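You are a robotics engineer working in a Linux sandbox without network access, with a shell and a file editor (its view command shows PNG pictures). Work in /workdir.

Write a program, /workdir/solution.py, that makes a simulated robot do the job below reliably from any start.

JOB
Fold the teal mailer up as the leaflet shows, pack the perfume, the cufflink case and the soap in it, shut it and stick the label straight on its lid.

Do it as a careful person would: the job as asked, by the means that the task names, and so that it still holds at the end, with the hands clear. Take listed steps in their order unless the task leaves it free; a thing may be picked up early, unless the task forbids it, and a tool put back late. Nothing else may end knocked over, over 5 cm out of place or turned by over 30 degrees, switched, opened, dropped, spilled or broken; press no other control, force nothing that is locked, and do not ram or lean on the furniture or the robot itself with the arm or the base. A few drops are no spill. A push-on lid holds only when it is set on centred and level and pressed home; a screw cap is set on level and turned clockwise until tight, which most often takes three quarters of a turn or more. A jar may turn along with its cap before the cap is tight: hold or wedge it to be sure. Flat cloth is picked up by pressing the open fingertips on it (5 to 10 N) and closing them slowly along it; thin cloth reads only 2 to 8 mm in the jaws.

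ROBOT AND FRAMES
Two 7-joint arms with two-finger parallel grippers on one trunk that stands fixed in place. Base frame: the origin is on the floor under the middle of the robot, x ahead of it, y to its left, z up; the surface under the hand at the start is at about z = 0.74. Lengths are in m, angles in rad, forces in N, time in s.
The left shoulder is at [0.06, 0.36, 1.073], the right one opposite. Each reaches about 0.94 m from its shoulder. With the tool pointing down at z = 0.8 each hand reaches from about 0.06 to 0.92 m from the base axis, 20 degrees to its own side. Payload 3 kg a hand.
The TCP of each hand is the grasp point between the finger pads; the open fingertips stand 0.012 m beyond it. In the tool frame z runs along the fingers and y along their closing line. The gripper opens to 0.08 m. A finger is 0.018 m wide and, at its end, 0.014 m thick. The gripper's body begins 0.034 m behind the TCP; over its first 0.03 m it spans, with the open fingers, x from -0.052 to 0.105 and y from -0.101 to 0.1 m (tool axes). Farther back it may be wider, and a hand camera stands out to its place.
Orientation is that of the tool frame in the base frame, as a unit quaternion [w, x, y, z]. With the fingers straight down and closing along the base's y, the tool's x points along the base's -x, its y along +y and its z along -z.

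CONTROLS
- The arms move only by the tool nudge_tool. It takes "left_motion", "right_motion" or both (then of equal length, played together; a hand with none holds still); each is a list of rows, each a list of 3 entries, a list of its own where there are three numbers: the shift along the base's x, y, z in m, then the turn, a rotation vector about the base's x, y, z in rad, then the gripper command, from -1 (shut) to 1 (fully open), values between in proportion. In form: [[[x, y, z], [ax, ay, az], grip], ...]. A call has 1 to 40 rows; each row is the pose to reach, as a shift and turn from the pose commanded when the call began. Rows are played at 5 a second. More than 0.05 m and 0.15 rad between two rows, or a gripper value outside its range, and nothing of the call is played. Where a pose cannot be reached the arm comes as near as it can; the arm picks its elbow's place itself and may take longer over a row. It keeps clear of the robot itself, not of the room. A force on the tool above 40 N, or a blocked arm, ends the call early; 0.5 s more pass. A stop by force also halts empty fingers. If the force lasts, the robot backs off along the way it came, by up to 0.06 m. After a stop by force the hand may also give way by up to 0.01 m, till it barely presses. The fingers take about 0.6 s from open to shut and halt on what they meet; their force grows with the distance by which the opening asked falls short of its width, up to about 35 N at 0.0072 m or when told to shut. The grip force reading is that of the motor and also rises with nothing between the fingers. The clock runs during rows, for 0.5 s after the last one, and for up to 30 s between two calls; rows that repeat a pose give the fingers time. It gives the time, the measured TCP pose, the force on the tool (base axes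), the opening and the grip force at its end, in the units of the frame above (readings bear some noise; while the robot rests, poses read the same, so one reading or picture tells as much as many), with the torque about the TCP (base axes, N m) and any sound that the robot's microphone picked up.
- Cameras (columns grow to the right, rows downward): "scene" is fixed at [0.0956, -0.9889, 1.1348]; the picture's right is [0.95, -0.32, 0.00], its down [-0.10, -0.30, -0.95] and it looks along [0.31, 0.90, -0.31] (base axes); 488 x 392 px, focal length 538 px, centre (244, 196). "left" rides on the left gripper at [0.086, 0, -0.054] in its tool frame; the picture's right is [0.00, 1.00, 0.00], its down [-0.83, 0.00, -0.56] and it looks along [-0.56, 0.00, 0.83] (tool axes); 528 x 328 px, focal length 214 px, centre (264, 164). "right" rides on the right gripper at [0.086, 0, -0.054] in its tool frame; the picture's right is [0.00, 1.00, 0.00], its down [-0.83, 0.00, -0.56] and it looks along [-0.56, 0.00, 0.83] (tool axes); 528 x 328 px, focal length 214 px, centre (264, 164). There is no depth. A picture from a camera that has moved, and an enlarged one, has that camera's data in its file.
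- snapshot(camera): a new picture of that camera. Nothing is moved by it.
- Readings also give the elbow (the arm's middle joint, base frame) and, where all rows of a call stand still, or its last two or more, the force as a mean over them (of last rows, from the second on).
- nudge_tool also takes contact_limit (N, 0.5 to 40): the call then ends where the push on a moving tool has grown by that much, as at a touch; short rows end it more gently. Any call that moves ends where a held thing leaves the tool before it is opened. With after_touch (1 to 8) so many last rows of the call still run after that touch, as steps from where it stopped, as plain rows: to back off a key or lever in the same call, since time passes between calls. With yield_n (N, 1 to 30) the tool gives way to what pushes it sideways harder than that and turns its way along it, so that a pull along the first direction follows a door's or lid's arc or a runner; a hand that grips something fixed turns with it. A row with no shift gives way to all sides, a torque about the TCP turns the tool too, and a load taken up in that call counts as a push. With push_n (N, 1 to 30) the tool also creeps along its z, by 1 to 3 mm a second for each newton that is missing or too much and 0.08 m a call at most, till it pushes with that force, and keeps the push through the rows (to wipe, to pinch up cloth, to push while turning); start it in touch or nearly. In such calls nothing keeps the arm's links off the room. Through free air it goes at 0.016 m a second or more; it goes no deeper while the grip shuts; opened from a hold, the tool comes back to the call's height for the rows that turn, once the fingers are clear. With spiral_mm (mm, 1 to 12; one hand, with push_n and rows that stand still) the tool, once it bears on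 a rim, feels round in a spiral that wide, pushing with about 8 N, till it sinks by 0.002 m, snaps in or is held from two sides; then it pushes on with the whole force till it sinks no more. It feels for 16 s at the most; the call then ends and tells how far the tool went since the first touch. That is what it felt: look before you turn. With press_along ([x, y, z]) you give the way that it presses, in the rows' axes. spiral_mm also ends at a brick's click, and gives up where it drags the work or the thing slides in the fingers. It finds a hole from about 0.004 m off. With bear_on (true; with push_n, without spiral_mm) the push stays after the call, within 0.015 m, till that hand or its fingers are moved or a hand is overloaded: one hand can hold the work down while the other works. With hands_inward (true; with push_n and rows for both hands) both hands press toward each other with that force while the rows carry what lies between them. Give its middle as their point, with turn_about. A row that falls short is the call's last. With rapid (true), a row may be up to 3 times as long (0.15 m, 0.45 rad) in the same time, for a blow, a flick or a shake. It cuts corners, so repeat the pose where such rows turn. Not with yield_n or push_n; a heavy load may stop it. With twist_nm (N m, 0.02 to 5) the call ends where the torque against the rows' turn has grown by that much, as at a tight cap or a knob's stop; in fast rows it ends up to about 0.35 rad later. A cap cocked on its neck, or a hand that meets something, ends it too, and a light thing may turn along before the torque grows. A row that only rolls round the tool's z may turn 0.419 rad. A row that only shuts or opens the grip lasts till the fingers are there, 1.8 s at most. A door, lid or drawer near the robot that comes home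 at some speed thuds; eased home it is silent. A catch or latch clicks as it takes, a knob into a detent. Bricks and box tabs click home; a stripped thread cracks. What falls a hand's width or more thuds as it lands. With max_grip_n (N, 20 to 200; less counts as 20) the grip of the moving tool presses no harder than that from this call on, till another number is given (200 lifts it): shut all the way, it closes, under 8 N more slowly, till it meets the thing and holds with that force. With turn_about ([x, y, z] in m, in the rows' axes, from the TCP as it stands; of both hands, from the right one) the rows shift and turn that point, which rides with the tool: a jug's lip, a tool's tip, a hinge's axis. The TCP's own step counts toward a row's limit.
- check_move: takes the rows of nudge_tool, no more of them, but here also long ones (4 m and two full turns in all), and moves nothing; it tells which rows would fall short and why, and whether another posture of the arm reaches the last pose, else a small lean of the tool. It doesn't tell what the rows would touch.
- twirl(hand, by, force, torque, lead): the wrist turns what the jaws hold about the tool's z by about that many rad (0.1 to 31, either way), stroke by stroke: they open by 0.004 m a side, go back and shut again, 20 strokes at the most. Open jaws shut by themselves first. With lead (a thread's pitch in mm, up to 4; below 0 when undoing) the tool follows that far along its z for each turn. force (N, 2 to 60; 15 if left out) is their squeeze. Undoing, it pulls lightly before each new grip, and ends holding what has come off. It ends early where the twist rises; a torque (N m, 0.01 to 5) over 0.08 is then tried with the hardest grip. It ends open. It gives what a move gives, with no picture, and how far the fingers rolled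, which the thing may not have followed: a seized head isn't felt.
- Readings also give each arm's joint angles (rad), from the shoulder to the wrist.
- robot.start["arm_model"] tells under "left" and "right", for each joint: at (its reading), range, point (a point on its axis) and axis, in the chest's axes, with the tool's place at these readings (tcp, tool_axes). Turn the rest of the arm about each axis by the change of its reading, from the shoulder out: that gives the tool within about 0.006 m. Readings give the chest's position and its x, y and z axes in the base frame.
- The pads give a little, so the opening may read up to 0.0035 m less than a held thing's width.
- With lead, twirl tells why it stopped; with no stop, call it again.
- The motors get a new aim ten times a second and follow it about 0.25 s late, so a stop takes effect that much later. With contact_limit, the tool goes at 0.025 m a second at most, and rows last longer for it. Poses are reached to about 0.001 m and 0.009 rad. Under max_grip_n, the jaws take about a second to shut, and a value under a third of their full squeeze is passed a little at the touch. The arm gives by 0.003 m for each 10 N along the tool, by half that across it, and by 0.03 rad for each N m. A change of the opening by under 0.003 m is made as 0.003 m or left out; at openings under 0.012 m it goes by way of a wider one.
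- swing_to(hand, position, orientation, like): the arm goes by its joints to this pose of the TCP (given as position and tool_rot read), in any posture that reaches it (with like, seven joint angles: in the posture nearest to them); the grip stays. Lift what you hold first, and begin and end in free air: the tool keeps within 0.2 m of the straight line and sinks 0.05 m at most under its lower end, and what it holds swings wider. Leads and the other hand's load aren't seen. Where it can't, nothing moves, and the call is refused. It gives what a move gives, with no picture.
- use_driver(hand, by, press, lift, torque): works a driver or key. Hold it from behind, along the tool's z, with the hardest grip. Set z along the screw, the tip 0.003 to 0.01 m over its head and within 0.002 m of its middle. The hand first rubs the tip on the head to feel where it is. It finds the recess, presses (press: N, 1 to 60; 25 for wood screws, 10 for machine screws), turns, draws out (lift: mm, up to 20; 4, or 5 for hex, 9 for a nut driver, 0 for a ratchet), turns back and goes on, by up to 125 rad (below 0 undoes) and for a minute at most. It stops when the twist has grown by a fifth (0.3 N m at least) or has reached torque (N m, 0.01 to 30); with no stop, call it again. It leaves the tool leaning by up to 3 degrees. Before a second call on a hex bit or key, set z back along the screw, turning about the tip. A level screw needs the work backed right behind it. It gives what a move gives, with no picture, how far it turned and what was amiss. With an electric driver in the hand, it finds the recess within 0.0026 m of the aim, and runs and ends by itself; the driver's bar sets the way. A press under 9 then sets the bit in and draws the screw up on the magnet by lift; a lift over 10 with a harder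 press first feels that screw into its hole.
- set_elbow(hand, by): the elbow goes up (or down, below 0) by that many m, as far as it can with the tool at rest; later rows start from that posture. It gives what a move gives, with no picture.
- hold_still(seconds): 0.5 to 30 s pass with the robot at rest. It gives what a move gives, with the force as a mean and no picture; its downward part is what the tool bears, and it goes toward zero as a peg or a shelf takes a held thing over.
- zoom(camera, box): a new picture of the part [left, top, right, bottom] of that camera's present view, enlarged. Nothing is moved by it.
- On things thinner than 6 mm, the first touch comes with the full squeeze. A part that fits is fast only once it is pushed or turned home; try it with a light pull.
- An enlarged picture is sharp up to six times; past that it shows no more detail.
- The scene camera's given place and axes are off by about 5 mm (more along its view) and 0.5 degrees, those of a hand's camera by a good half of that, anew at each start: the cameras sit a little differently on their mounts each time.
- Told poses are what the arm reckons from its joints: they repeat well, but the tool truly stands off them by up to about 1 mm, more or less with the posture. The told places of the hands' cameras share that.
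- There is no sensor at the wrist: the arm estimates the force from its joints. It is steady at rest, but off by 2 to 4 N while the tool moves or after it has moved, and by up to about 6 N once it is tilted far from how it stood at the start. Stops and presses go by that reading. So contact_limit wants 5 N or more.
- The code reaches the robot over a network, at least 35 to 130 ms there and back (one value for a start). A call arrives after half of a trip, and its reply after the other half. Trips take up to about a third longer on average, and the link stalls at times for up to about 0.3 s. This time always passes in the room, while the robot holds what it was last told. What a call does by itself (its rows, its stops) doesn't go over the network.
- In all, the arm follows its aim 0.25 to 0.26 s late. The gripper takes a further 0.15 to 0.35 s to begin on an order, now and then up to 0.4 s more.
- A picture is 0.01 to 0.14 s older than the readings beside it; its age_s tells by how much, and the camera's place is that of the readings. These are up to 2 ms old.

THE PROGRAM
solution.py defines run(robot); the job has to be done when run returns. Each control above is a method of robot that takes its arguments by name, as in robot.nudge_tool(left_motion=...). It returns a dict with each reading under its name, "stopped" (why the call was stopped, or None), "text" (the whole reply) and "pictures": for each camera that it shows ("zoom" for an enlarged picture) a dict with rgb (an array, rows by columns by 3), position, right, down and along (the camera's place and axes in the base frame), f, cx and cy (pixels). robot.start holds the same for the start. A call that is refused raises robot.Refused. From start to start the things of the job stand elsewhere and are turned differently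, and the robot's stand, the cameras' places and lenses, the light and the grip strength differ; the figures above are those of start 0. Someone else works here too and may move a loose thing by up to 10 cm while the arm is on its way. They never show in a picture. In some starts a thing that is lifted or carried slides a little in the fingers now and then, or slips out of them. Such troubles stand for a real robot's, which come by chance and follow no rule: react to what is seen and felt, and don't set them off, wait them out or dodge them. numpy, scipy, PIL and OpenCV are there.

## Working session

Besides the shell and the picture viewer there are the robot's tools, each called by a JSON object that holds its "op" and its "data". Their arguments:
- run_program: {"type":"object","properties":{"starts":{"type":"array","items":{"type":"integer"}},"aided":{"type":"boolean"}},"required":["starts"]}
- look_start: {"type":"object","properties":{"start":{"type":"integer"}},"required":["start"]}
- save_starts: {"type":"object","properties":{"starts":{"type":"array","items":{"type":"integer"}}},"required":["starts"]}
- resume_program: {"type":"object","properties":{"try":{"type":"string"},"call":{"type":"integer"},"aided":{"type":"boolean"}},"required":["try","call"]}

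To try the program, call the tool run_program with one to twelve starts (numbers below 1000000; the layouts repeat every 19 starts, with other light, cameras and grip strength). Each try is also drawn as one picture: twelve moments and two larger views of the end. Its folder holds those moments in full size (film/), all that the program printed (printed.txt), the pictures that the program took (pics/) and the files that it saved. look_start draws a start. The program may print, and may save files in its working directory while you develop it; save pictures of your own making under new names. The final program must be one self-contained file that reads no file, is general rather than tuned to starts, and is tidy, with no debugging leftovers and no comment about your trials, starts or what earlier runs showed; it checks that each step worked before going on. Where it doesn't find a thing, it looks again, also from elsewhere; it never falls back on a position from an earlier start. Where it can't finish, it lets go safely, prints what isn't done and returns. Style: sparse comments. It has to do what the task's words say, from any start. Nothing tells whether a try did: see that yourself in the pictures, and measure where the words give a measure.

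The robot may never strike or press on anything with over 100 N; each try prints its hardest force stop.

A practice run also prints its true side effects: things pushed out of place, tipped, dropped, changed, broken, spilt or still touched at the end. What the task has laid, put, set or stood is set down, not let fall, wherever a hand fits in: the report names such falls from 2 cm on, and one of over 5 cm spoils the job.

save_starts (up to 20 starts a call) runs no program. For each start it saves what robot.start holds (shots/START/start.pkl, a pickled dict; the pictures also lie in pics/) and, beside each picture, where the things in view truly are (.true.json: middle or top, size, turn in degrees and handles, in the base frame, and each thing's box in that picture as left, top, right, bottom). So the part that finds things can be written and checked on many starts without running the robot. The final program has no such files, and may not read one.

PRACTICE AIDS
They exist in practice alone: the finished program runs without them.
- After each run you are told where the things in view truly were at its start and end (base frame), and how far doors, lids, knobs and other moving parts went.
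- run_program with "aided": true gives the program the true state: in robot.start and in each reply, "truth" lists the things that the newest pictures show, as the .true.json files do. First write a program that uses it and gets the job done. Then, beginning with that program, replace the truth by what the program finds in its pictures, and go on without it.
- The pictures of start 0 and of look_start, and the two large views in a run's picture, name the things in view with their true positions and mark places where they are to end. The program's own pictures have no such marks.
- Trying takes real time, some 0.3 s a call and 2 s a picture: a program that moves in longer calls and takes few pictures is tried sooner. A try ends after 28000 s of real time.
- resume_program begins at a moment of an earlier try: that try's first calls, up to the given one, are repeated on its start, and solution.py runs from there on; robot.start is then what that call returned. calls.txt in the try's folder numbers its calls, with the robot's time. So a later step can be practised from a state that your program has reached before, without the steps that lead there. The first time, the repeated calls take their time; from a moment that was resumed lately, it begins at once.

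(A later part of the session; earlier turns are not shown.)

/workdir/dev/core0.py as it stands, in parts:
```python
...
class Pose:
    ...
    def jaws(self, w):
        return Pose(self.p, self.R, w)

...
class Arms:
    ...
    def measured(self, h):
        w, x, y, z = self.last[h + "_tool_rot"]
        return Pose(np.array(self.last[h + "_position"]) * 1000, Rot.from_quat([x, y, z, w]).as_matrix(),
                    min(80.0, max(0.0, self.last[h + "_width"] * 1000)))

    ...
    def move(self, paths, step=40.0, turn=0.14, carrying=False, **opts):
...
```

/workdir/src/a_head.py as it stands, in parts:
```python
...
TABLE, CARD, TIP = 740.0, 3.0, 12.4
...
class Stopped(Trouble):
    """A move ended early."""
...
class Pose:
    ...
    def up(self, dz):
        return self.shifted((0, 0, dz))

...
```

```bash
cd /workdir && ./ed <<'E'
@@ d_
    def play(self, rows, carrying=False, **options):
=>
    def play(self, rows, **options):
@@ d_
            if why and (carrying or "left the tool" not in why):
                raise (Cramped if short or "robot's body" in why else Stopped)(why)
=>
            if why and "left the tool" not in why:
                raise (Cramped if short or "robot's body" in why else Stopped)(why)
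            if why and self.carrying:
                self.carrying = False
                raise Stopped(why)
@@ d_
        self.robot, self.reply = robot, robot.start
=>
        self.robot, self.reply, self.carrying = robot, robot.start, False
@@ g_
        self.pinching, self.carrying, self.alarms = None, False, {}
=>
        self.pinching, self.alarms = None, {}
@@ g_
        if self.carrying and self.arms.measured("left").w > 12:
            with suppress(Stopped):
                self.arms.move({"left": self.arms.aim["left"].up(TABLE + 20 - self.arms.aim["left"].p[2])}, 5, contact_limit=8)
        self.pinching, self.carrying = None, False
=>
        if self.arms.carrying and self.arms.measured("left").w > 12:
            with suppress(Stopped):
                self.arms.move({"left": self.arms.aim["left"].up(TABLE + 18 - self.arms.aim["left"].p[2])}, 3, contact_limit=8)
        self.pinching, self.arms.carrying = None, False
@@ g_
        self.carrying = True
=>
        self.arms.carrying = True
@@ g_
.up(28)}, 15, carrying=True)
=>
.up(28)}, 15)
@@ g_
        self.arms.move({"left": [q.jaws(opening)] * 2 + [q.jaws(opening).up(z) for z in (8, 25, 50, 85)]}, max_grip_n=200)
        self.carrying = False
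=>
        self.arms.carrying, q = False, self.arms.aim["left"].jaws(opening)
        self.arms.move({"left": [q.up(z) for z in (0, 0, 8, 25, 50, 85)]}, max_grip_n=200)
@@ g_
.up(28), step=25, carrying=True)
=>
.up(28), step=25)
@@ g_
beside.up(16), step=25, carrying=True)
=>
beside.up(16), step=25)
@@ g_
goal.up(62)]}, step=25, carrying=True)
=>
goal.up(62)]}, step=25)
E
grep -h -A1 "set_down+2" runs/081_start{19,20,22,27}/log.txt | cut -c1-130 | head -30; grep -c "set_down+2.*!!" runs/081_*/log.txt | tr '\n' ' '
```

```text
21 36s set_down+2   case=517,338,750,90,0 
22 38s set_down+3   
--
36 59s set_down+2   perfume=417,358,751,180,1 
37 61s set_down+3   
--
51 84s set_down+2   soap=597,398,750,90,0 
52 86s set_down+3   
--
332 687s set_down+2   perfume=442,35,764,180,0 
333 689s set_down+3   perfume=442,35,754,180,0 
--
357 729s set_down+2   case=462,-25,765,90,1 
358 731s set_down+3   case=462,-25,753,90,0 
--
382 775s set_down+2   soap=415,-24,764,90,0 
383 777s set_down+3   soap=415,-24,752,90,0 
--
23 39s set_down+2   case=593,339,750,90,0 
24 42s set_down+3   
--
38 64s set_down+2   perfume=435,359,752,0,0 
39 66s set_down+3   
--
53 89s set_down+2   soap=653,439,749,-90,0 
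54 92s set_down+3   
--
275 561s set_down+2   perfume=500,95,763,0,0 
276 563s set_down+3   perfume=500,95,754,0,0 
--
runs/081_start19/log.txt:0 runs/081_start20/log.txt:0 runs/081_start22/log.txt:0 runs/081_start27/log.txt:0 runs/081_start29/log.txt:0 runs/081_start32/log.txt:0 runs/081_start33/log.txt:0 runs/081_start34/log.txt:0 runs/081_start35/log.txt:0 runs/081_start36/log.txt:0 runs/081_start49/log.txt:0 runs/081_start50/log.txt:0 
```

```bash
cd /workdir && ./fkq 12 0 2>&1 | tail -8; ./build final && python3 -m pyflakes solution.py 2>&1 | head; wc solution.py; awk 'length>140' solution.py | wc -l; grep -n "#" solution.py; cp solution.py dev/final_v1.py
```

```text
== 12 t=827 calls=304 swings=11 lift:440,5(2) front:545,0(29) back:480,0(1) left:510,0(1) right:520,50(2) finish:505,20(1) aside:500,-110(1)
 cuff>715,306 perf>615,346 440,5,-90 545,0,-90 480,0,-90 510,0,-90 520,50,-90 505,20,-90
 pinch_wall+3 l left wing 5; set_down+4 l right top -0; set_down+4 l right inner -0
== 0 t=908 calls=326 swings=18 lift:330,-30(44) front:460,-5(1) back:375,-35(50) left:435,-25(39) right:485,-10(9) finish:445,-10(16) aside:495,-110(1)
 cuff>541,318 perf>421,338 soap>421,438 391,-169,-30 334,-85,-68 330,-30,-90 460,-5,-90 375,-35,-90 435,-25,-90 485,-10,-90 445,-10,-90
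 skirt+7 l own 20; fold_front l6/lobe 19; pinch_wall+3 l left wing 5; set_down+4 l right top -0; set_down+4 l right inner -0
python3.13: No module named pyflakes
 1711 10577 83472 solution.py
1
10:# Lengths are in mm and angles in degrees.
221:    bleed = 1.8  # Pixels by which a background e times as bright eats into the card.
987:    # The hand pushes the mailer along a little: an outer wall that leans out jams the inner one on the ears.
1009:        arms.move({work: [arms.aim[work]] * 150})  # A wall whose tabs have not taken creeps open.
1264:    # Seeing
1386:    # Making room
1498:    # Trying
1556:    # The job
```

{"op": "run_program", "data": {"starts": [100,101,102,103,104,105,106,107,108,109,110,111]}}

```text
start 100: the program ran to its end; ended at 894 s after 446 calls; force stops 0; side effects: none; picture: runs/082_start100/film.png
truly, at the start (base frame, m): teal mailer middle [0.403, -0.129, 0.741], turned 25.0 degrees; perfume middle [0.445, 0.19, 0.751], turned 85.0 degrees; teal mailer inside top [0.402, -0.126, 0.743], turned 25.0 degrees; cufflink case middle [0.547, 0.139, 0.75], turned -161.0 degrees; soap middle [0.578, 0.264, 0.749], turned -14.0 degrees; label middle [0.438, -0.49, 0.815], turned -55.0 degrees; teal mailer front wall middle [0.441, -0.21, 0.741], turned to 0.0 degrees (shut 90.0, open 0.0); label feeder middle [0.472, -0.467, 0.777], turned -55.0 degrees; teal mailer right front ear middle [0.544, -0.161, 0.741], turned to -0.0 degrees (shut 90.0, open 0.0); teal mailer left front ear middle [0.337, -0.257, 0.741], turned to -0.0 degrees (shut 90.0, open 0.0); teal mailer right lid wing middle [0.421, 0.076, 0.741], turned to 0.0 degrees (shut 90.0, open 0.0); teal mailer right outer wall middle [0.514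, -0.078, 0.741], turned to -0.0 degrees (shut 90.0, open 0.0); teal mailer right wall top middle [0.544, -0.064, 0.741], turned to 0.0 degrees (shut 90.0, open 0.0); teal mailer left outer wall middle [0.293, -0.18, 0.741], turned to -0.0 degrees (shut 90.0, open 0.0); teal mailer right inner wall middle [0.575, -0.05, 0.741], turned to 0.0 degrees (shut 90.0, open 0.0); teal mailer right back ear middle [0.469, -0.001, 0.741], turned to 0.0 degrees (shut 90.0, open 0.0)
truly, at the end (base frame, m): label middle [0.5, -0.035, 0.802], turned -84.0 degrees; teal mailer right wall top middle [0.501, -0.09, 0.803], turned to 78.6 degrees (shut 90.0, open 0.0); teal mailer left wall top middle [0.489, 0.085, 0.803], turned to 79.0 degrees (shut 90.0, open 0.0); teal mailer right outer wall middle [0.501, -0.093, 0.772], turned to 89.7 degrees (shut 90.0, open 0.0); teal mailer right lid wing middle [0.501, -0.081, 0.778], turned to 91.3 degrees (shut 90.0, open 0.0); teal mailer right inner wall middle [0.501, -0.086, 0.774], turned to 100.6 degrees (shut 90.0, open 0.0); teal mailer left outer wall middle [0.489, 0.088, 0.772], turned to 89.6 degrees (shut 90.0, open 0.0); teal mailer left inner wall middle [0.489, 0.081, 0.774], turned to 100.2 degrees (shut 90.0, open 0.0); teal mailer lid middle [0.496, -0.003, 0.8], turned to 91.5 degrees (shut 90.0, open 0.0); teal mailer front wall middle [0.436, -0.007, 0.772], turned to 89.5 degrees (shut 90.0, open 0.0); teal mailer tuck flap middle [0.439, -0.007, 0.771], turned to 88.1 degrees (shut 90.0, open 0.0); label feeder middle [0.472, -0.465, 0.777], turned -56.0 degrees; leaflet middle [0.796, 0.134, 0.873], turned -81.0 degrees
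truly, parts that move: teal mailer front wall turns from 90 (shut) to 0 (open) degrees: 0 at the start, 0 to 145.9 on the way, 89.5 at the end; teal mailer right front ear turns from 90 (shut) to 0 (open) degrees: -0 at the start, -26.2 to 92.3 on the way, 89.5 at the end; teal mailer left front ear turns from 90 (shut) to 0 (open) degrees: -0 at the start, -26.2 to 90.8 on the way, 89.5 at the end; teal mailer right lid wing turns from 90 (shut) to 0 (open) degrees: 0 at the start, -0.8 to 161.9 on the way, 91.3 at the end; teal mailer right outer wall turns from 90 (shut) to 0 (open) degrees: -0 at the start, -0 to 90.5 on the way, 89.7 at the end; teal mailer right wall top turns from 90 (shut) to 0 (open) degrees: 0 at the start, -0.1 to 80 on the way, 78.6 at the end; teal mailer left outer wall turns from 90 (shut) to 0 (open) degrees: -0 at the start, -0 to 90.5 on the way, 89.6 at the end; teal mailer right inner wall turns from 90 (shut) to 0 (open) degrees: 0 at the start, 0 to 126.1 on the way, 100.6 at the end

start 101: the program ran to its end; ended at 926 s after 456 calls; force stops 2, the hardest at 47 N; side effects: none; picture: runs/082_start101/film.png
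truly, at the start (base frame, m): teal mailer middle [0.433, -0.085, 0.741], turned -94.0 degrees; perfume middle [0.56, 0.192, 0.751], turned -163.0 degrees; teal mailer inside top [0.437, -0.085, 0.743], turned -94.0 degrees; cufflink case middle [0.374, 0.243, 0.75], turned 105.0 degrees; soap middle [0.468, 0.248, 0.749], turned 98.0 degrees; label middle [0.567, -0.399, 0.815], turned -77.0 degrees; label feeder middle [0.606, -0.389, 0.777], turned -77.0 degrees; teal mailer right lid wing middle [0.604, -0.198, 0.741], turned to 0.0 degrees (shut 90.0, open 0.0); teal mailer left inner wall middle [0.446, 0.104, 0.741], turned to 0.0 degrees (shut 90.0, open 0.0); teal mailer right back ear middle [0.513, -0.204, 0.741], turned to 0.0 degrees (shut 90.0, open 0.0); teal mailer left wall top middle [0.443, 0.071, 0.741], turned to 0.0 degrees (shut 90.0, open 0.0); leaflet middle [0.808, 0.16, 0.873], turned -77.0 degrees; teal mailer left back ear middle [0.528, 0.023, 0.741], turned to 0.0 degrees (shut 90.0, open 0.0); teal mailer lid middle [0.61, -0.096, 0.741], turned to -0.0 degrees (shut 90.0, open 0.0); teal mailer left outer wall middle [0.441, 0.037, 0.741], turned to -0.0 degrees (shut 90.0, open 0.0); teal mailer tuck flap middle [0.694, -0.102, 0.741], turned to -0.0 degrees (shut 90.0, open 0.0)
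truly, at the end (base frame, m): label middle [0.523, 0.016, 0.802], turned -86.0 degrees; teal mailer right wall top middle [0.522, -0.042, 0.803], turned to 79.4 degrees (shut 90.0, open 0.0); teal mailer left wall top middle [0.514, 0.133, 0.803], turned to 77.8 degrees (shut 90.0, open 0.0); teal mailer right outer wall middle [0.522, -0.046, 0.772], turned to 89.6 degrees (shut 90.0, open 0.0); teal mailer right lid wing middle [0.522, -0.033, 0.778], turned to 91.8 degrees (shut 90.0, open 0.0); teal mailer right inner wall middle [0.522, -0.038, 0.774], turned to 99.9 degrees (shut 90.0, open 0.0); teal mailer left outer wall middle [0.513, 0.136, 0.772], turned to 89.7 degrees (shut 90.0, open 0.0); teal mailer left inner wall middle [0.514, 0.129, 0.774], turned to 101.4 degrees (shut 90.0, open 0.0); teal mailer lid middle [0.518, 0.045, 0.8], turned to 91.5 degrees (shut 90.0, open 0.0); teal mailer front wall middle [0.459, 0.043, 0.772], turned to 89.6 degrees (shut 90.0, open 0.0); teal mailer back wall middle [0.576, 0.048, 0.772], turned to 90.8 degrees (shut 90.0, open 0.0); label feeder middle [0.607, -0.389, 0.777], turned -76.0 degrees; leaflet middle [0.808, 0.16, 0.873], turned -77.0 degrees
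truly, parts that move: teal mailer right lid wing turns from 90 (shut) to 0 (open) degrees: 0 at the start, -0.8 to 162 on the way, 91.8 at the end; teal mailer left inner wall turns from 90 (shut) to 0 (open) degrees: 0 at the start, 0 to 148.5 on the way, 101.4 at the end; teal mailer right back ear turns from 90 (shut) to 0 (open) degrees: 0 at the start, -18.6 to 92.8 on the way, 89.5 at the end; teal mailer left wall top turns from 90 (shut) to 0 (open) degrees: 0 at the start, -14.8 to 80 on the way, 77.8 at the end; teal mailer left back ear turns from 90 (shut) to 0 (open) degrees: 0 at the start, -18.6 to 91.4 on the way, 89.5 at the end; teal mailer lid turns from 90 (shut) to 0 (open) degrees: -0 at the start, -2.6 to 91.5 on the way, 91.5 at the end; teal mailer left outer wall turns from 90 (shut) to 0 (open) degrees: -0 at the start, -0 to 90.5 on the way, 89.7 at the end; teal mailer tuck flap turns from 90 (shut) to 0 (open) degrees: -0 at the start, -0 to 103.4 on the way, 88 at the end

start 102: the program ran to its end; ended at 902 s after 455 calls; force stops 0; side effects: none; picture: runs/082_start102/film.png
truly, at the start (base frame, m): teal mailer middle [0.482, 0.049, 0.741], turned -144.0 degrees; perfume middle [0.485, 0.337, 0.751], turned 55.0 degrees; teal mailer inside top [0.484, 0.045, 0.743], turned -144.0 degrees; cufflink case middle [0.656, 0.369, 0.75], turned 88.0 degrees; soap middle [0.344, 0.215, 0.749], turned -132.0 degrees; label middle [0.382, -0.283, 0.815], turned -56.0 degrees; teal mailer tuck flap middle [0.637, -0.162, 0.741], turned to -0.0 degrees (shut 90.0, open 0.0); teal mailer lid middle [0.587, -0.094, 0.741], turned to -0.0 degrees (shut 90.0, open 0.0); teal mailer right lid wing middle [0.506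, -0.155, 0.741], turned to 0.0 degrees (shut 90.0, open 0.0); label feeder middle [0.416, -0.26, 0.777], turned -56.0 degrees; teal mailer left lid wing middle [0.67, -0.034, 0.741], turned to 0.0 degrees (shut 90.0, open 0.0); teal mailer back wall middle [0.535, -0.023, 0.741], turned to -0.0 degrees (shut 90.0, open 0.0); teal mailer right back ear middle [0.443, -0.09, 0.741], turned to 0.0 degrees (shut 90.0, open 0.0); teal mailer left back ear middle [0.626, 0.045, 0.741], turned to 0.0 degrees (shut 90.0, open 0.0); teal mailer left front ear middle [0.521, 0.187, 0.741], turned to -0.0 degrees (shut 90.0, open 0.0); leaflet middle [0.811, 0.268, 0.873], turned -91.0 degrees
truly, at the end (base frame, m): label middle [0.524, 0.06, 0.802], turned -84.0 degrees; teal mailer right wall top middle [0.531, 0.003, 0.803], turned to 78.4 degrees (shut 90.0, open 0.0); teal mailer left wall top middle [0.517, 0.178, 0.803], turned to 77.3 degrees (shut 90.0, open 0.0); teal mailer right outer wall middle [0.531, 0.0, 0.772], turned to 89.7 degrees (shut 90.0, open 0.0); teal mailer right lid wing middle [0.531, 0.012, 0.778], turned to 91.7 degrees (shut 90.0, open 0.0); teal mailer right inner wall middle [0.53, 0.007, 0.774], turned to 100.8 degrees (shut 90.0, open 0.0); teal mailer left outer wall middle [0.517, 0.181, 0.772], turned to 89.7 degrees (shut 90.0, open 0.0); teal mailer left inner wall middle [0.517, 0.174, 0.774], turned to 101.8 degrees (shut 90.0, open 0.0); teal mailer lid middle [0.524, 0.09, 0.8], turned to 91.5 degrees (shut 90.0, open 0.0); teal mailer front wall middle [0.465, 0.086, 0.772], turned to 89.6 degrees (shut 90.0, open 0.0); label feeder middle [0.416, -0.26, 0.777], turned -57.0 degrees; teal mailer back wall middle [0.582, 0.095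, 0.772], turned to 90.8 degrees (shut 90.0, open 0.0); leaflet middle [0.811, 0.268, 0.873], turned -91.0 degrees
truly, parts that move: teal mailer tuck flap turns from 90 (shut) to 0 (open) degrees: -0 at the start, -0 to 102.6 on the way, 88 at the end; teal mailer lid turns from 90 (shut) to 0 (open) degrees: -0 at the start, -2 to 91.5 on the way, 91.5 at the end; teal mailer right lid wing turns from 90 (shut) to 0 (open) degrees: 0 at the start, 0 to 161.2 on the way, 91.7 at the end; teal mailer left lid wing turns from 90 (shut) to 0 (open) degrees: 0 at the start, -13.8 to 159.5 on the way, 90.2 at the end; teal mailer back wall turns from 90 (shut) to 0 (open) degrees: -0 at the start, -0 to 144.6 on the way, 90.8 at the end; teal mailer right back ear turns from 90 (shut) to 0 (open) degrees: 0 at the start, -18.9 to 91.3 on the way, 89.5 at the end; teal mailer left back ear turns from 90 (shut) to 0 (open) degrees: 0 at the start, -18.9 to 91.9 on the way, 89.5 at the end; teal mailer left front ear turns from 90 (shut) to 0 (open) degrees: -0 at the start, -27.9 to 90.1 on the way, 89.5 at the end

start 103: the program ran to its end; ended at 904 s after 449 calls; force stops 0; side effects: none; picture: runs/082_start103/film.png
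truly, at the start (base frame, m): teal mailer middle [0.363, -0.012, 0.741], turned -117.0 degrees; perfume middle [0.469, 0.31, 0.751], turned 180.0 degrees; teal mailer inside top [0.367, -0.014, 0.743], turned -117.0 degrees; cufflink case middle [0.588, 0.132, 0.75], turned -137.0 degrees; soap middle [0.365, 0.348, 0.749], turned 104.0 degrees; label middle [0.562, -0.42, 0.815], turned -88.0 degrees; teal mailer right lid wing middle [0.476, -0.184, 0.741], turned to 0.0 degrees (shut 90.0, open 0.0); teal mailer tuck flap middle [0.597, -0.13, 0.741], turned to -0.0 degrees (shut 90.0, open 0.0); teal mailer lid middle [0.521, -0.092, 0.741], turned to -0.0 degrees (shut 90.0, open 0.0); teal mailer left inner wall middle [0.448, 0.156, 0.741], turned to 0.0 degrees (shut 90.0, open 0.0); teal mailer right back ear middle [0.391, -0.153, 0.741], turned to 0.0 degrees (shut 90.0, open 0.0); teal mailer left wall top middle [0.433, 0.126, 0.741], turned to 0.0 degrees (shut 90.0, open 0.0); teal mailer back wall middle [0.443, -0.053, 0.741], turned to -0.0 degrees (shut 90.0, open 0.0); teal mailer left front ear middle [0.335, 0.129, 0.741], turned to -0.0 degrees (shut 90.0, open 0.0); teal mailer left lid wing middle [0.568, -0.001, 0.741], turned to 0.0 degrees (shut 90.0, open 0.0); teal mailer left outer wall middle [0.418, 0.096, 0.741], turned to -0.0 degrees (shut 90.0, open 0.0)
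truly, at the end (base frame, m): label middle [0.484, 0.088, 0.802], turned -82.0 degrees; teal mailer left wall top middle [0.472, 0.208, 0.803], turned to 77.2 degrees (shut 90.0, open 0.0); teal mailer right wall top middle [0.489, 0.034, 0.803], turned to 78.2 degrees (shut 90.0, open 0.0); teal mailer left outer wall middle [0.472, 0.211, 0.772], turned to 89.7 degrees (shut 90.0, open 0.0); teal mailer right lid wing middle [0.489, 0.042, 0.778], turned to 90.4 degrees (shut 90.0, open 0.0); teal mailer right outer wall middle [0.49, 0.03, 0.772], turned to 89.7 degrees (shut 90.0, open 0.0); teal mailer left inner wall middle [0.472, 0.204, 0.774], turned to 101.9 degrees (shut 90.0, open 0.0); teal mailer right inner wall middle [0.489, 0.037, 0.774], turned to 101.0 degrees (shut 90.0, open 0.0); teal mailer lid middle [0.481, 0.121, 0.8], turned to 91.5 degrees (shut 90.0, open 0.0); teal mailer front wall middle [0.422, 0.115, 0.772], turned to 89.6 degrees (shut 90.0, open 0.0); teal mailer back wall middle [0.539, 0.127, 0.772], turned to 90.8 degrees (shut 90.0, open 0.0); leaflet middle [0.76, 0.195, 0.873], turned -98.0 degrees; label feeder middle [0.604, -0.418, 0.777], turned -89.0 degrees
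truly, parts that move: teal mailer right lid wing turns from 90 (shut) to 0 (open) degrees: 0 at the start, 0 to 159.5 on the way, 90.4 at the end; teal mailer tuck flap turns from 90 (shut) to 0 (open) degrees: -0 at the start, -0 to 105 on the way, 88 at the end; teal mailer lid turns from 90 (shut) to 0 (open) degrees: -0 at the start, -1.8 to 91.5 on the way, 91.5 at the end; teal mailer left inner wall turns from 90 (shut) to 0 (open) degrees: 0 at the start, 0 to 124.2 on the way, 101.9 at the end; teal mailer right back ear turns from 90 (shut) to 0 (open) degrees: 0 at the start, -20.1 to 90.1 on the way, 89.5 at the end; teal mailer left wall top turns from 90 (shut) to 0 (open) degrees: 0 at the start, 0 to 79.6 on the way, 77.2 at the end; teal mailer back wall turns from 90 (shut) to 0 (open) degrees: -0 at the start, -0 to 145.1 on the way, 90.8 at the end; teal mailer left front ear turns from 90 (shut) to 0 (open) degrees: -0 at the start, -23.4 to 91.5 on the way, 89.5 at the end

start 104: the program ran to its end; ended at 875 s after 425 calls; force stops 0; side effects: none; picture: runs/082_start104/film.png
truly, at the start (base frame, m): teal mailer middle [0.521, 0.024, 0.741], turned -122.0 degrees; perfume middle [0.691, 0.272, 0.751], turned 139.0 degrees; teal mailer inside top [0.525, 0.022, 0.743], turned -122.0 degrees; cufflink case middle [0.472, 0.348, 0.75], turned -145.0 degrees; soap middle [0.726, 0.109, 0.749], turned -31.0 degrees; label middle [0.534, -0.399, 0.815], turned -60.0 degrees; teal mailer right back ear middle [0.537, -0.119, 0.741], turned to 0.0 degrees (shut 90.0, open 0.0); teal mailer right lid wing middle [0.62, -0.156, 0.741], turned to 0.0 degrees (shut 90.0, open 0.0); teal mailer left inner wall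 middle [0.621, 0.185, 0.741], turned to 0.0 degrees (shut 90.0, open 0.0); teal mailer back wall middle [0.598, -0.023, 0.741], turned to -0.0 degrees (shut 90.0, open 0.0); teal mailer right outer wall middle [0.458, -0.079, 0.741], turned to -0.0 degrees (shut 90.0, open 0.0); teal mailer lid middle [0.672, -0.069, 0.741], turned to -0.0 degrees (shut 90.0, open 0.0); teal mailer left wall top middle [0.603, 0.157, 0.741], turned to 0.0 degrees (shut 90.0, open 0.0); teal mailer right wall top middle [0.44, -0.108, 0.741], turned to 0.0 degrees (shut 90.0, open 0.0); teal mailer left front ear middle [0.506, 0.168, 0.741], turned to -0.0 degrees (shut 90.0, open 0.0); teal mailer right inner wall middle [0.422, -0.136, 0.741], turned to 0.0 degrees (shut 90.0, open 0.0)
truly, at the end (base frame, m): label middle [0.498, 0.024, 0.802], turned -84.0 degrees; teal mailer right wall top middle [0.502, -0.032, 0.803], turned to 77.9 degrees (shut 90.0, open 0.0); teal mailer left wall top middle [0.496, 0.143, 0.803], turned to 79.2 degrees (shut 90.0, open 0.0); teal mailer right outer wall middle [0.502, -0.036, 0.772], turned to 89.7 degrees (shut 90.0, open 0.0); teal mailer right lid wing middle [0.502, -0.024, 0.778], turned to 90.6 degrees (shut 90.0, open 0.0); teal mailer left outer wall middle [0.496, 0.146, 0.772], turned to 89.6 degrees (shut 90.0, open 0.0); teal mailer right inner wall middle [0.502, -0.028, 0.774], turned to 101.2 degrees (shut 90.0, open 0.0); teal mailer left inner wall middle [0.496, 0.139, 0.774], turned to 100.0 degrees (shut 90.0, open 0.0); teal mailer lid middle [0.499, 0.055, 0.8], turned to 91.5 degrees (shut 90.0, open 0.0); teal mailer front wall middle [0.439, 0.053, 0.772], turned to 89.6 degrees (shut 90.0, open 0.0); teal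 mailer back wall middle [0.557, 0.057, 0.772], turned to 90.8 degrees (shut 90.0, open 0.0); label feeder middle [0.569, -0.378, 0.777], turned -60.0 degrees
truly, parts that move: teal mailer right back ear turns from 90 (shut) to 0 (open) degrees: 0 at the start, -17.9 to 90.1 on the way, 89.5 at the end; teal mailer right lid wing turns from 90 (shut) to 0 (open) degrees: 0 at the start, 0 to 159.5 on the way, 90.6 at the end; teal mailer left inner wall turns from 90 (shut) to 0 (open) degrees: 0 at the start, 0 to 125.2 on the way, 100 at the end; teal mailer back wall turns from 90 (shut) to 0 (open) degrees: -0 at the start, -0 to 144.2 on the way, 90.8 at the end; teal mailer right outer wall turns from 90 (shut) to 0 (open) degrees: -0 at the start, -0 to 90.5 on the way, 89.7 at the end; teal mailer lid turns from 90 (shut) to 0 (open) degrees: -0 at the start, -1.5 to 91.5 on the way, 91.5 at the end; teal mailer left wall top turns from 90 (shut) to 0 (open) degrees: 0 at the start, 0 to 81.3 on the way, 79.2 at the end; teal mailer right wall top turns from 90 (shut) to 0 (open) degrees: 0 at the start, -0.1 to 79.5 on the way, 77.9 at the end

start 105: the program ran to its end; ended at 881 s after 442 calls; force stops 0; side effects: none; picture: runs/082_start105/film.png
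truly, at the start (base frame, m): teal mailer middle [0.519, -0.127, 0.741], turned -106.0 degrees; perfume middle [0.67, 0.195, 0.751], turned -120.0 degrees; teal mailer inside top [0.523, -0.128, 0.743], turned -106.0 degrees; cufflink case middle [0.512, 0.173, 0.75], turned -55.0 degrees; soap middle [0.465, 0.291, 0.749], turned -179.0 degrees; label middle [0.64, -0.405, 0.815], turned -120.0 degrees; teal mailer back wall middle [0.605, -0.152, 0.741], turned to -0.0 degrees (shut 90.0, open 0.0); teal mailer right back ear middle [0.572, -0.261, 0.741], turned to 0.0 degrees (shut 90.0, open 0.0); teal mailer right outer wall middle [0.485, -0.243, 0.741], turned to -0.0 degrees (shut 90.0, open 0.0); teal mailer right wall top middle [0.475, -0.276, 0.741], turned to 0.0 degrees (shut 90.0, open 0.0); teal mailer right lid wing middle [0.661, -0.275, 0.741], turned to 0.0 degrees (shut 90.0, open 0.0); teal mailer lid middle [0.689, -0.176, 0.741], turned to -0.0 degrees (shut 90.0, open 0.0); teal mailer left inner wall middle [0.571, 0.054, 0.741], turned to 0.0 degrees (shut 90.0, open 0.0); teal mailer right inner wall middle [0.466, -0.308, 0.741], turned to 0.0 degrees (shut 90.0, open 0.0); teal mailer front wall middle [0.433, -0.102, 0.741], turned to 0.0 degrees (shut 90.0, open 0.0); teal mailer right front ear middle [0.402, -0.211, 0.741], turned to -0.0 degrees (shut 90.0, open 0.0)
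truly, at the end (base frame, m): label middle [0.49, 0.021, 0.802], turned -92.0 degrees; teal mailer left wall top middle [0.483, 0.148, 0.803], turned to 77.5 degrees (shut 90.0, open 0.0); teal mailer right wall top middle [0.497, -0.027, 0.803], turned to 78.9 degrees (shut 90.0, open 0.0); teal mailer left outer wall middle [0.483, 0.151, 0.772], turned to 89.7 degrees (shut 90.0, open 0.0); teal mailer right outer wall middle [0.497, -0.03, 0.772], turned to 89.6 degrees (shut 90.0, open 0.0); teal mailer right lid wing middle [0.497, -0.019, 0.778], turned to 90.7 degrees (shut 90.0, open 0.0); teal mailer right inner wall middle [0.497, -0.023, 0.774], turned to 100.3 degrees (shut 90.0, open 0.0); teal mailer left inner wall middle [0.483, 0.144, 0.774], turned to 101.7 degrees (shut 90.0, open 0.0); teal mailer lid middle [0.491, 0.06, 0.8], turned to 91.5 degrees (shut 90.0, open 0.0); teal mailer front wall middle [0.431, 0.055, 0.772], turned to 89.6 degrees (shut 90.0, open 0.0); teal mailer back wall middle [0.548, 0.065, 0.772], turned to 90.8 degrees (shut 90.0, open 0.0); label feeder middle [0.676, -0.425, 0.777], turned -121.0 degrees
truly, parts that move: teal mailer back wall turns from 90 (shut) to 0 (open) degrees: -0 at the start, -0 to 144.1 on the way, 90.8 at the end; teal mailer right back ear turns from 90 (shut) to 0 (open) degrees: 0 at the start, -17.5 to 90 on the way, 89.5 at the end; teal mailer right outer wall turns from 90 (shut) to 0 (open) degrees: -0 at the start, -0 to 90.5 on the way, 89.6 at the end; teal mailer right wall top turns from 90 (shut) to 0 (open) degrees: 0 at the start, -0.1 to 80.3 on the way, 78.9 at the end; teal mailer right lid wing turns from 90 (shut) to 0 (open) degrees: 0 at the start, 0 to 160.1 on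 the way, 90.7 at the end; teal mailer lid turns from 90 (shut) to 0 (open) degrees: -0 at the start, -2.1 to 91.5 on the way, 91.5 at the end; teal mailer left inner wall turns from 90 (shut) to 0 (open) degrees: 0 at the start, 0 to 125.7 on the way, 101.7 at the end; teal mailer right inner wall turns from 90 (shut) to 0 (open) degrees: 0 at the start, 0 to 124.4 on the way, 100.3 at the end
Not done: label it (the label sits 5 degrees askew).

start 106: the program ran to its end; ended at 834 s after 420 calls; force stops 0; side effects: none; picture: runs/082_start106/film.png
truly, at the start (base frame, m): teal mailer middle [0.422, 0.006, 0.741], turned -109.0 degrees; perfume middle [0.517, 0.285, 0.751], turned 5.0 degrees; teal mailer inside top [0.426, 0.005, 0.743], turned -109.0 degrees; cufflink case middle [0.402, 0.272, 0.75], turned 68.0 degrees; soap middle [0.607, 0.198, 0.749], turned 39.0 degrees; label middle [0.443, -0.446, 0.815], turned -89.0 degrees; teal mailer left inner wall middle [0.485, 0.184, 0.741], turned to 0.0 degrees (shut 90.0, open 0.0); teal mailer left wall top middle [0.474, 0.153, 0.741], turned to 0.0 degrees (shut 90.0, open 0.0); teal mailer left outer wall middle [0.463, 0.121, 0.741], turned to -0.0 degrees (shut 90.0, open 0.0); teal mailer left front ear middle [0.377, 0.143, 0.741], turned to -0.0 degrees (shut 90.0, open 0.0); teal mailer left back ear middle [0.543, 0.084, 0.741], turned to 0.0 degrees (shut 90.0, open 0.0); teal mailer right lid wing middle [0.557, -0.149, 0.741], turned to 0.0 degrees (shut 90.0, open 0.0); teal mailer lid middle [0.59, -0.052, 0.741], turned to -0.0 degrees (shut 90.0, open 0.0); teal mailer tuck flap middle [0.669, -0.08, 0.741], turned to -0.0 degrees (shut 90.0, open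 0.0); teal mailer right back ear middle [0.468, -0.13, 0.741], turned to 0.0 degrees (shut 90.0, open 0.0); teal mailer front wall middle [0.338, 0.036, 0.741], turned to 0.0 degrees (shut 90.0, open 0.0)
truly, at the end (base frame, m): label middle [0.518, -0.026, 0.802], turned -83.0 degrees; teal mailer right wall top middle [0.52, -0.079, 0.803], turned to 78.6 degrees (shut 90.0, open 0.0); teal mailer left wall top middle [0.508, 0.096, 0.803], turned to 78.2 degrees (shut 90.0, open 0.0); teal mailer right outer wall middle [0.52, -0.082, 0.772], turned to 89.7 degrees (shut 90.0, open 0.0); teal mailer right lid wing middle [0.52, -0.07, 0.778], turned to 90.9 degrees (shut 90.0, open 0.0); teal mailer left outer wall middle [0.507, 0.1, 0.772], turned to 89.7 degrees (shut 90.0, open 0.0); teal mailer right inner wall middle [0.519, -0.075, 0.774], turned to 100.6 degrees (shut 90.0, open 0.0); teal mailer left inner wall middle [0.508, 0.093, 0.774], turned to 101.0 degrees (shut 90.0, open 0.0); teal mailer lid middle [0.514, 0.009, 0.8], turned to 91.5 degrees (shut 90.0, open 0.0); teal mailer front wall middle [0.454, 0.005, 0.772], turned to 89.5 degrees (shut 90.0, open 0.0); teal mailer tuck flap middle [0.457, 0.005, 0.771], turned to 88.1 degrees (shut 90.0, open 0.0); teal mailer back wall middle [0.572, 0.013, 0.772], turned to 90.8 degrees (shut 90.0, open 0.0); label feeder middle [0.485, -0.445, 0.777], turned -90.0 degrees; leaflet middle [0.806, 0.211, 0.873], turned -91.0 degrees
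truly, parts that move: teal mailer left inner wall turns from 90 (shut) to 0 (open) degrees: 0 at the start, 0 to 125.3 on the way, 101 at the end; teal mailer left wall top turns from 90 (shut) to 0 (open) degrees: 0 at the start, 0 to 80.6 on the way, 78.2 at the end; teal mailer left outer wall turns from 90 (shut) to 0 (open) degrees: -0 at the start, -0 to 90.5 on the way, 89.7 at the end; teal mailer left front ear turns from 90 (shut) to 0 (open) degrees: -0 at the start, -18 to 90 on the way, 89.5 at the end; teal mailer left back ear turns from 90 (shut) to 0 (open) degrees: 0 at the start, -17.5 to 91.8 on the way, 89.5 at the end; teal mailer right lid wing turns from 90 (shut) to 0 (open) degrees: 0 at the start, 0 to 160.8 on the way, 90.9 at the end; teal mailer lid turns from 90 (shut) to 0 (open) degrees: -0 at the start, -2.2 to 91.5 on the way, 91.5 at the end; teal mailer tuck flap turns from 90 (shut) to 0 (open) degrees: -0 at the start, -0 to 104 on the way, 88.1 at the end

start 107: the program ran to its end; ended at 928 s after 467 calls; force stops 1, the hardest at 40 N; side effects: none; picture: runs/082_start107/film.png
truly, at the start (base frame, m): teal mailer middle [0.519, 0.013, 0.741], turned -117.0 degrees; perfume middle [0.721, 0.167, 0.751], turned 149.0 degrees; teal mailer inside top [0.523, 0.011, 0.743], turned -117.0 degrees; cufflink case middle [0.647, 0.266, 0.75], turned 118.0 degrees; soap middle [0.458, 0.368, 0.749], turned 159.0 degrees; label middle [0.664, -0.324, 0.815], turned -97.0 degrees; teal mailer right back ear middle [0.547, -0.128, 0.741], turned to 0.0 degrees (shut 90.0, open 0.0); teal mailer right wall top middle [0.449, -0.126, 0.741], turned to 0.0 degrees (shut 90.0, open 0.0); teal mailer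 right outer wall middle [0.464, -0.095, 0.741], turned to -0.0 degrees (shut 90.0, open 0.0); teal mailer right inner wall middle [0.434, -0.155, 0.741], turned to 0.0 degrees (shut 90.0, open 0.0); teal mailer left front ear middle [0.491, 0.154, 0.741], turned to -0.0 degrees (shut 90.0, open 0.0); teal mailer left inner wall middle [0.604, 0.182, 0.741], turned to 0.0 degrees (shut 90.0, open 0.0); teal mailer right lid wing middle [0.633, -0.158, 0.741], turned to 0.0 degrees (shut 90.0, open 0.0); teal mailer left wall top middle [0.589, 0.152, 0.741], turned to 0.0 degrees (shut 90.0, open 0.0); teal mailer right front ear middle [0.389, -0.049, 0.741], turned to -0.0 degrees (shut 90.0, open 0.0); teal mailer left outer wall middle [0.574, 0.122, 0.741], turned to -0.0 degrees (shut 90.0, open 0.0)
truly, at the end (base frame, m): label middle [0.526, 0.022, 0.802], turned -86.0 degrees; teal mailer left wall top middle [0.518, 0.142, 0.803], turned to 77.8 degrees (shut 90.0, open 0.0); teal mailer right wall top middle [0.527, -0.033, 0.803], turned to 78.1 degrees (shut 90.0, open 0.0); teal mailer left outer wall middle [0.518, 0.146, 0.772], turned to 89.7 degrees (shut 90.0, open 0.0); teal mailer right outer wall middle [0.527, -0.036, 0.772], turned to 89.7 degrees (shut 90.0, open 0.0); teal mailer right lid wing middle [0.527, -0.024, 0.778], turned to 91.1 degrees (shut 90.0, open 0.0); teal mailer right inner wall middle [0.527, -0.029, 0.774], turned to 101.1 degrees (shut 90.0, open 0.0); teal mailer left inner wall middle [0.518, 0.138, 0.774], turned to 101.3 degrees (shut 90.0, open 0.0); teal mailer lid middle [0.523, 0.055, 0.8], turned to 91.5 degrees (shut 90.0, open 0.0); teal mailer front wall middle [0.463, 0.052, 0.772], turned to 89.6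 degrees (shut 90.0, open 0.0); teal mailer tuck flap middle [0.466, 0.052, 0.771], turned to 88.0 degrees (shut 90.0, open 0.0); teal mailer back wall middle [0.581, 0.058, 0.772], turned to 90.8 degrees (shut 90.0, open 0.0); label feeder middle [0.705, -0.329, 0.777], turned -97.0 degrees
truly, parts that move: teal mailer right back ear turns from 90 (shut) to 0 (open) degrees: 0 at the start, -16.8 to 90.1 on the way, 89.5 at the end; teal mailer right wall top turns from 90 (shut) to 0 (open) degrees: 0 at the start, -0.1 to 79.5 on the way, 78.1 at the end; teal mailer right outer wall turns from 90 (shut) to 0 (open) degrees: -0 at the start, -0 to 90.5 on the way, 89.7 at the end; teal mailer right inner wall turns from 90 (shut) to 0 (open) degrees: 0 at the start, 0 to 127 on the way, 101.1 at the end; teal mailer left front ear turns from 90 (shut) to 0 (open) degrees: -0 at the start, -21.9 to 90 on the way, 89.5 at the end; teal mailer left inner wall turns from 90 (shut) to 0 (open) degrees: 0 at the start, 0 to 123.4 on the way, 101.3 at the end; teal mailer right lid wing turns from 90 (shut) to 0 (open) degrees: 0 at the start, 0 to 160.7 on the way, 91.1 at the end; teal mailer left wall top turns from 90 (shut) to 0 (open) degrees: 0 at the start, 0 to 80 on the way, 77.8 at the end

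start 108: the program ran to its end; ended at 895 s after 441 calls; force stops 1, the hardest at 40 N; side effects: none; picture: runs/082_start108/film.png
truly, at the start (base frame, m): teal mailer middle [0.384, 0.046, 0.741], turned -105.0 degrees; perfume middle [0.35, 0.379, 0.751], turned -155.0 degrees; teal mailer inside top [0.387, 0.045, 0.743], turned -105.0 degrees; cufflink case middle [0.492, 0.363, 0.75], turned 98.0 degrees; soap middle [0.567, 0.214, 0.749], turned 152.0 degrees; label middle [0.528, -0.254, 0.815], turned -112.0 degrees; teal mailer lid middle [0.555, -0.001, 0.741], turned to -0.0 degrees (shut 90.0, open 0.0); teal mailer back wall middle [0.47, 0.023, 0.741], turned to -0.0 degrees (shut 90.0, open 0.0); teal mailer right lid wing middle [0.528, -0.099, 0.741], turned to 0.0 degrees (shut 90.0, open 0.0); teal mailer right back ear middle [0.438, -0.086, 0.741], turned to 0.0 degrees (shut 90.0, open 0.0); teal mailer tuck flap middle [0.636, -0.023, 0.741], turned to -0.0 degrees (shut 90.0, open 0.0); teal mailer left lid wing middle [0.583, 0.097, 0.741], turned to 0.0 degrees (shut 90.0, open 0.0); teal mailer left back ear middle [0.499, 0.133, 0.741], turned to 0.0 degrees (shut 90.0, open 0.0); teal mailer left inner wall middle [0.434, 0.228, 0.741], turned to 0.0 degrees (shut 90.0, open 0.0); teal mailer right outer wall middle [0.351, -0.071, 0.741], turned to -0.0 degrees (shut 90.0, open 0.0); teal mailer right wall top middle [0.342, -0.103, 0.741], turned to 0.0 degrees (shut 90.0, open 0.0)
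truly, at the end (base frame, m): label middle [0.449, 0.102, 0.802], turned -85.0 degrees; teal mailer right wall top middle [0.453, 0.047, 0.803], turned to 78.3 degrees (shut 90.0, open 0.0); teal mailer left wall top middle [0.442, 0.222, 0.803], turned to 78.0 degrees (shut 90.0, open 0.0); teal mailer left outer wall middle [0.442, 0.225, 0.772], turned to 89.7 degrees (shut 90.0, open 0.0); teal mailer right outer wall middle [0.453, 0.044, 0.772], turned to 89.7 degrees (shut 90.0, open 0.0); teal mailer right lid wing middle [0.453, 0.056, 0.778], turned to 90.8 degrees (shut 90.0, open 0.0); teal mailer right inner wall middle [0.453, 0.051, 0.774], turned to 100.9 degrees (shut 90.0, open 0.0); teal mailer left inner wall middle [0.442, 0.218, 0.774], turned to 101.2 degrees (shut 90.0, open 0.0); teal mailer lid middle [0.448, 0.135, 0.8], turned to 91.5 degrees (shut 90.0, open 0.0); teal mailer front wall middle [0.388, 0.131, 0.772], turned to 89.6 degrees (shut 90.0, open 0.0); teal mailer tuck flap middle [0.391, 0.131, 0.771], turned to 88.0 degrees (shut 90.0, open 0.0); label feeder middle [0.567, -0.268, 0.777], turned -112.0 degrees; leaflet middle [0.762, 0.165, 0.873], turned -86.0 degrees
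truly, parts that move: teal mailer lid turns from 90 (shut) to 0 (open) degrees: -0 at the start, -1.8 to 91.5 on the way, 91.5 at the end; teal mailer back wall turns from 90 (shut) to 0 (open) degrees: -0 at the start, -0 to 144.4 on the way, 90.8 at the end; teal mailer right lid wing turns from 90 (shut) to 0 (open) degrees: 0 at the start, 0 to 160 on the way, 90.8 at the end; teal mailer right back ear turns from 90 (shut) to 0 (open) degrees: 0 at the start, -18.3 to 90.1 on the way, 89.5 at the end; teal mailer tuck flap turns from 90 (shut) to 0 (open) degrees: -0 at the start, -0 to 103.3 on the way, 88 at the end; teal mailer left lid wing turns from 90 (shut) to 0 (open) degrees: 0 at the start, -13.9 to 160.7 on the way, 91.4 at the end; teal mailer left back ear turns from 90 (shut) to 0 (open) degrees: 0 at the start, -18.3 to 91.2 on the way, 89.5 at the end; teal mailer left inner wall turns from 90 (shut) to 0 (open) degrees: 0 at the start, 0 to 125.4 on the way, 101.2 at the end

start 109: the program ran to its end; ended at 878 s after 448 calls; force stops 0; side effects: none; picture: runs/082_start109/film.png
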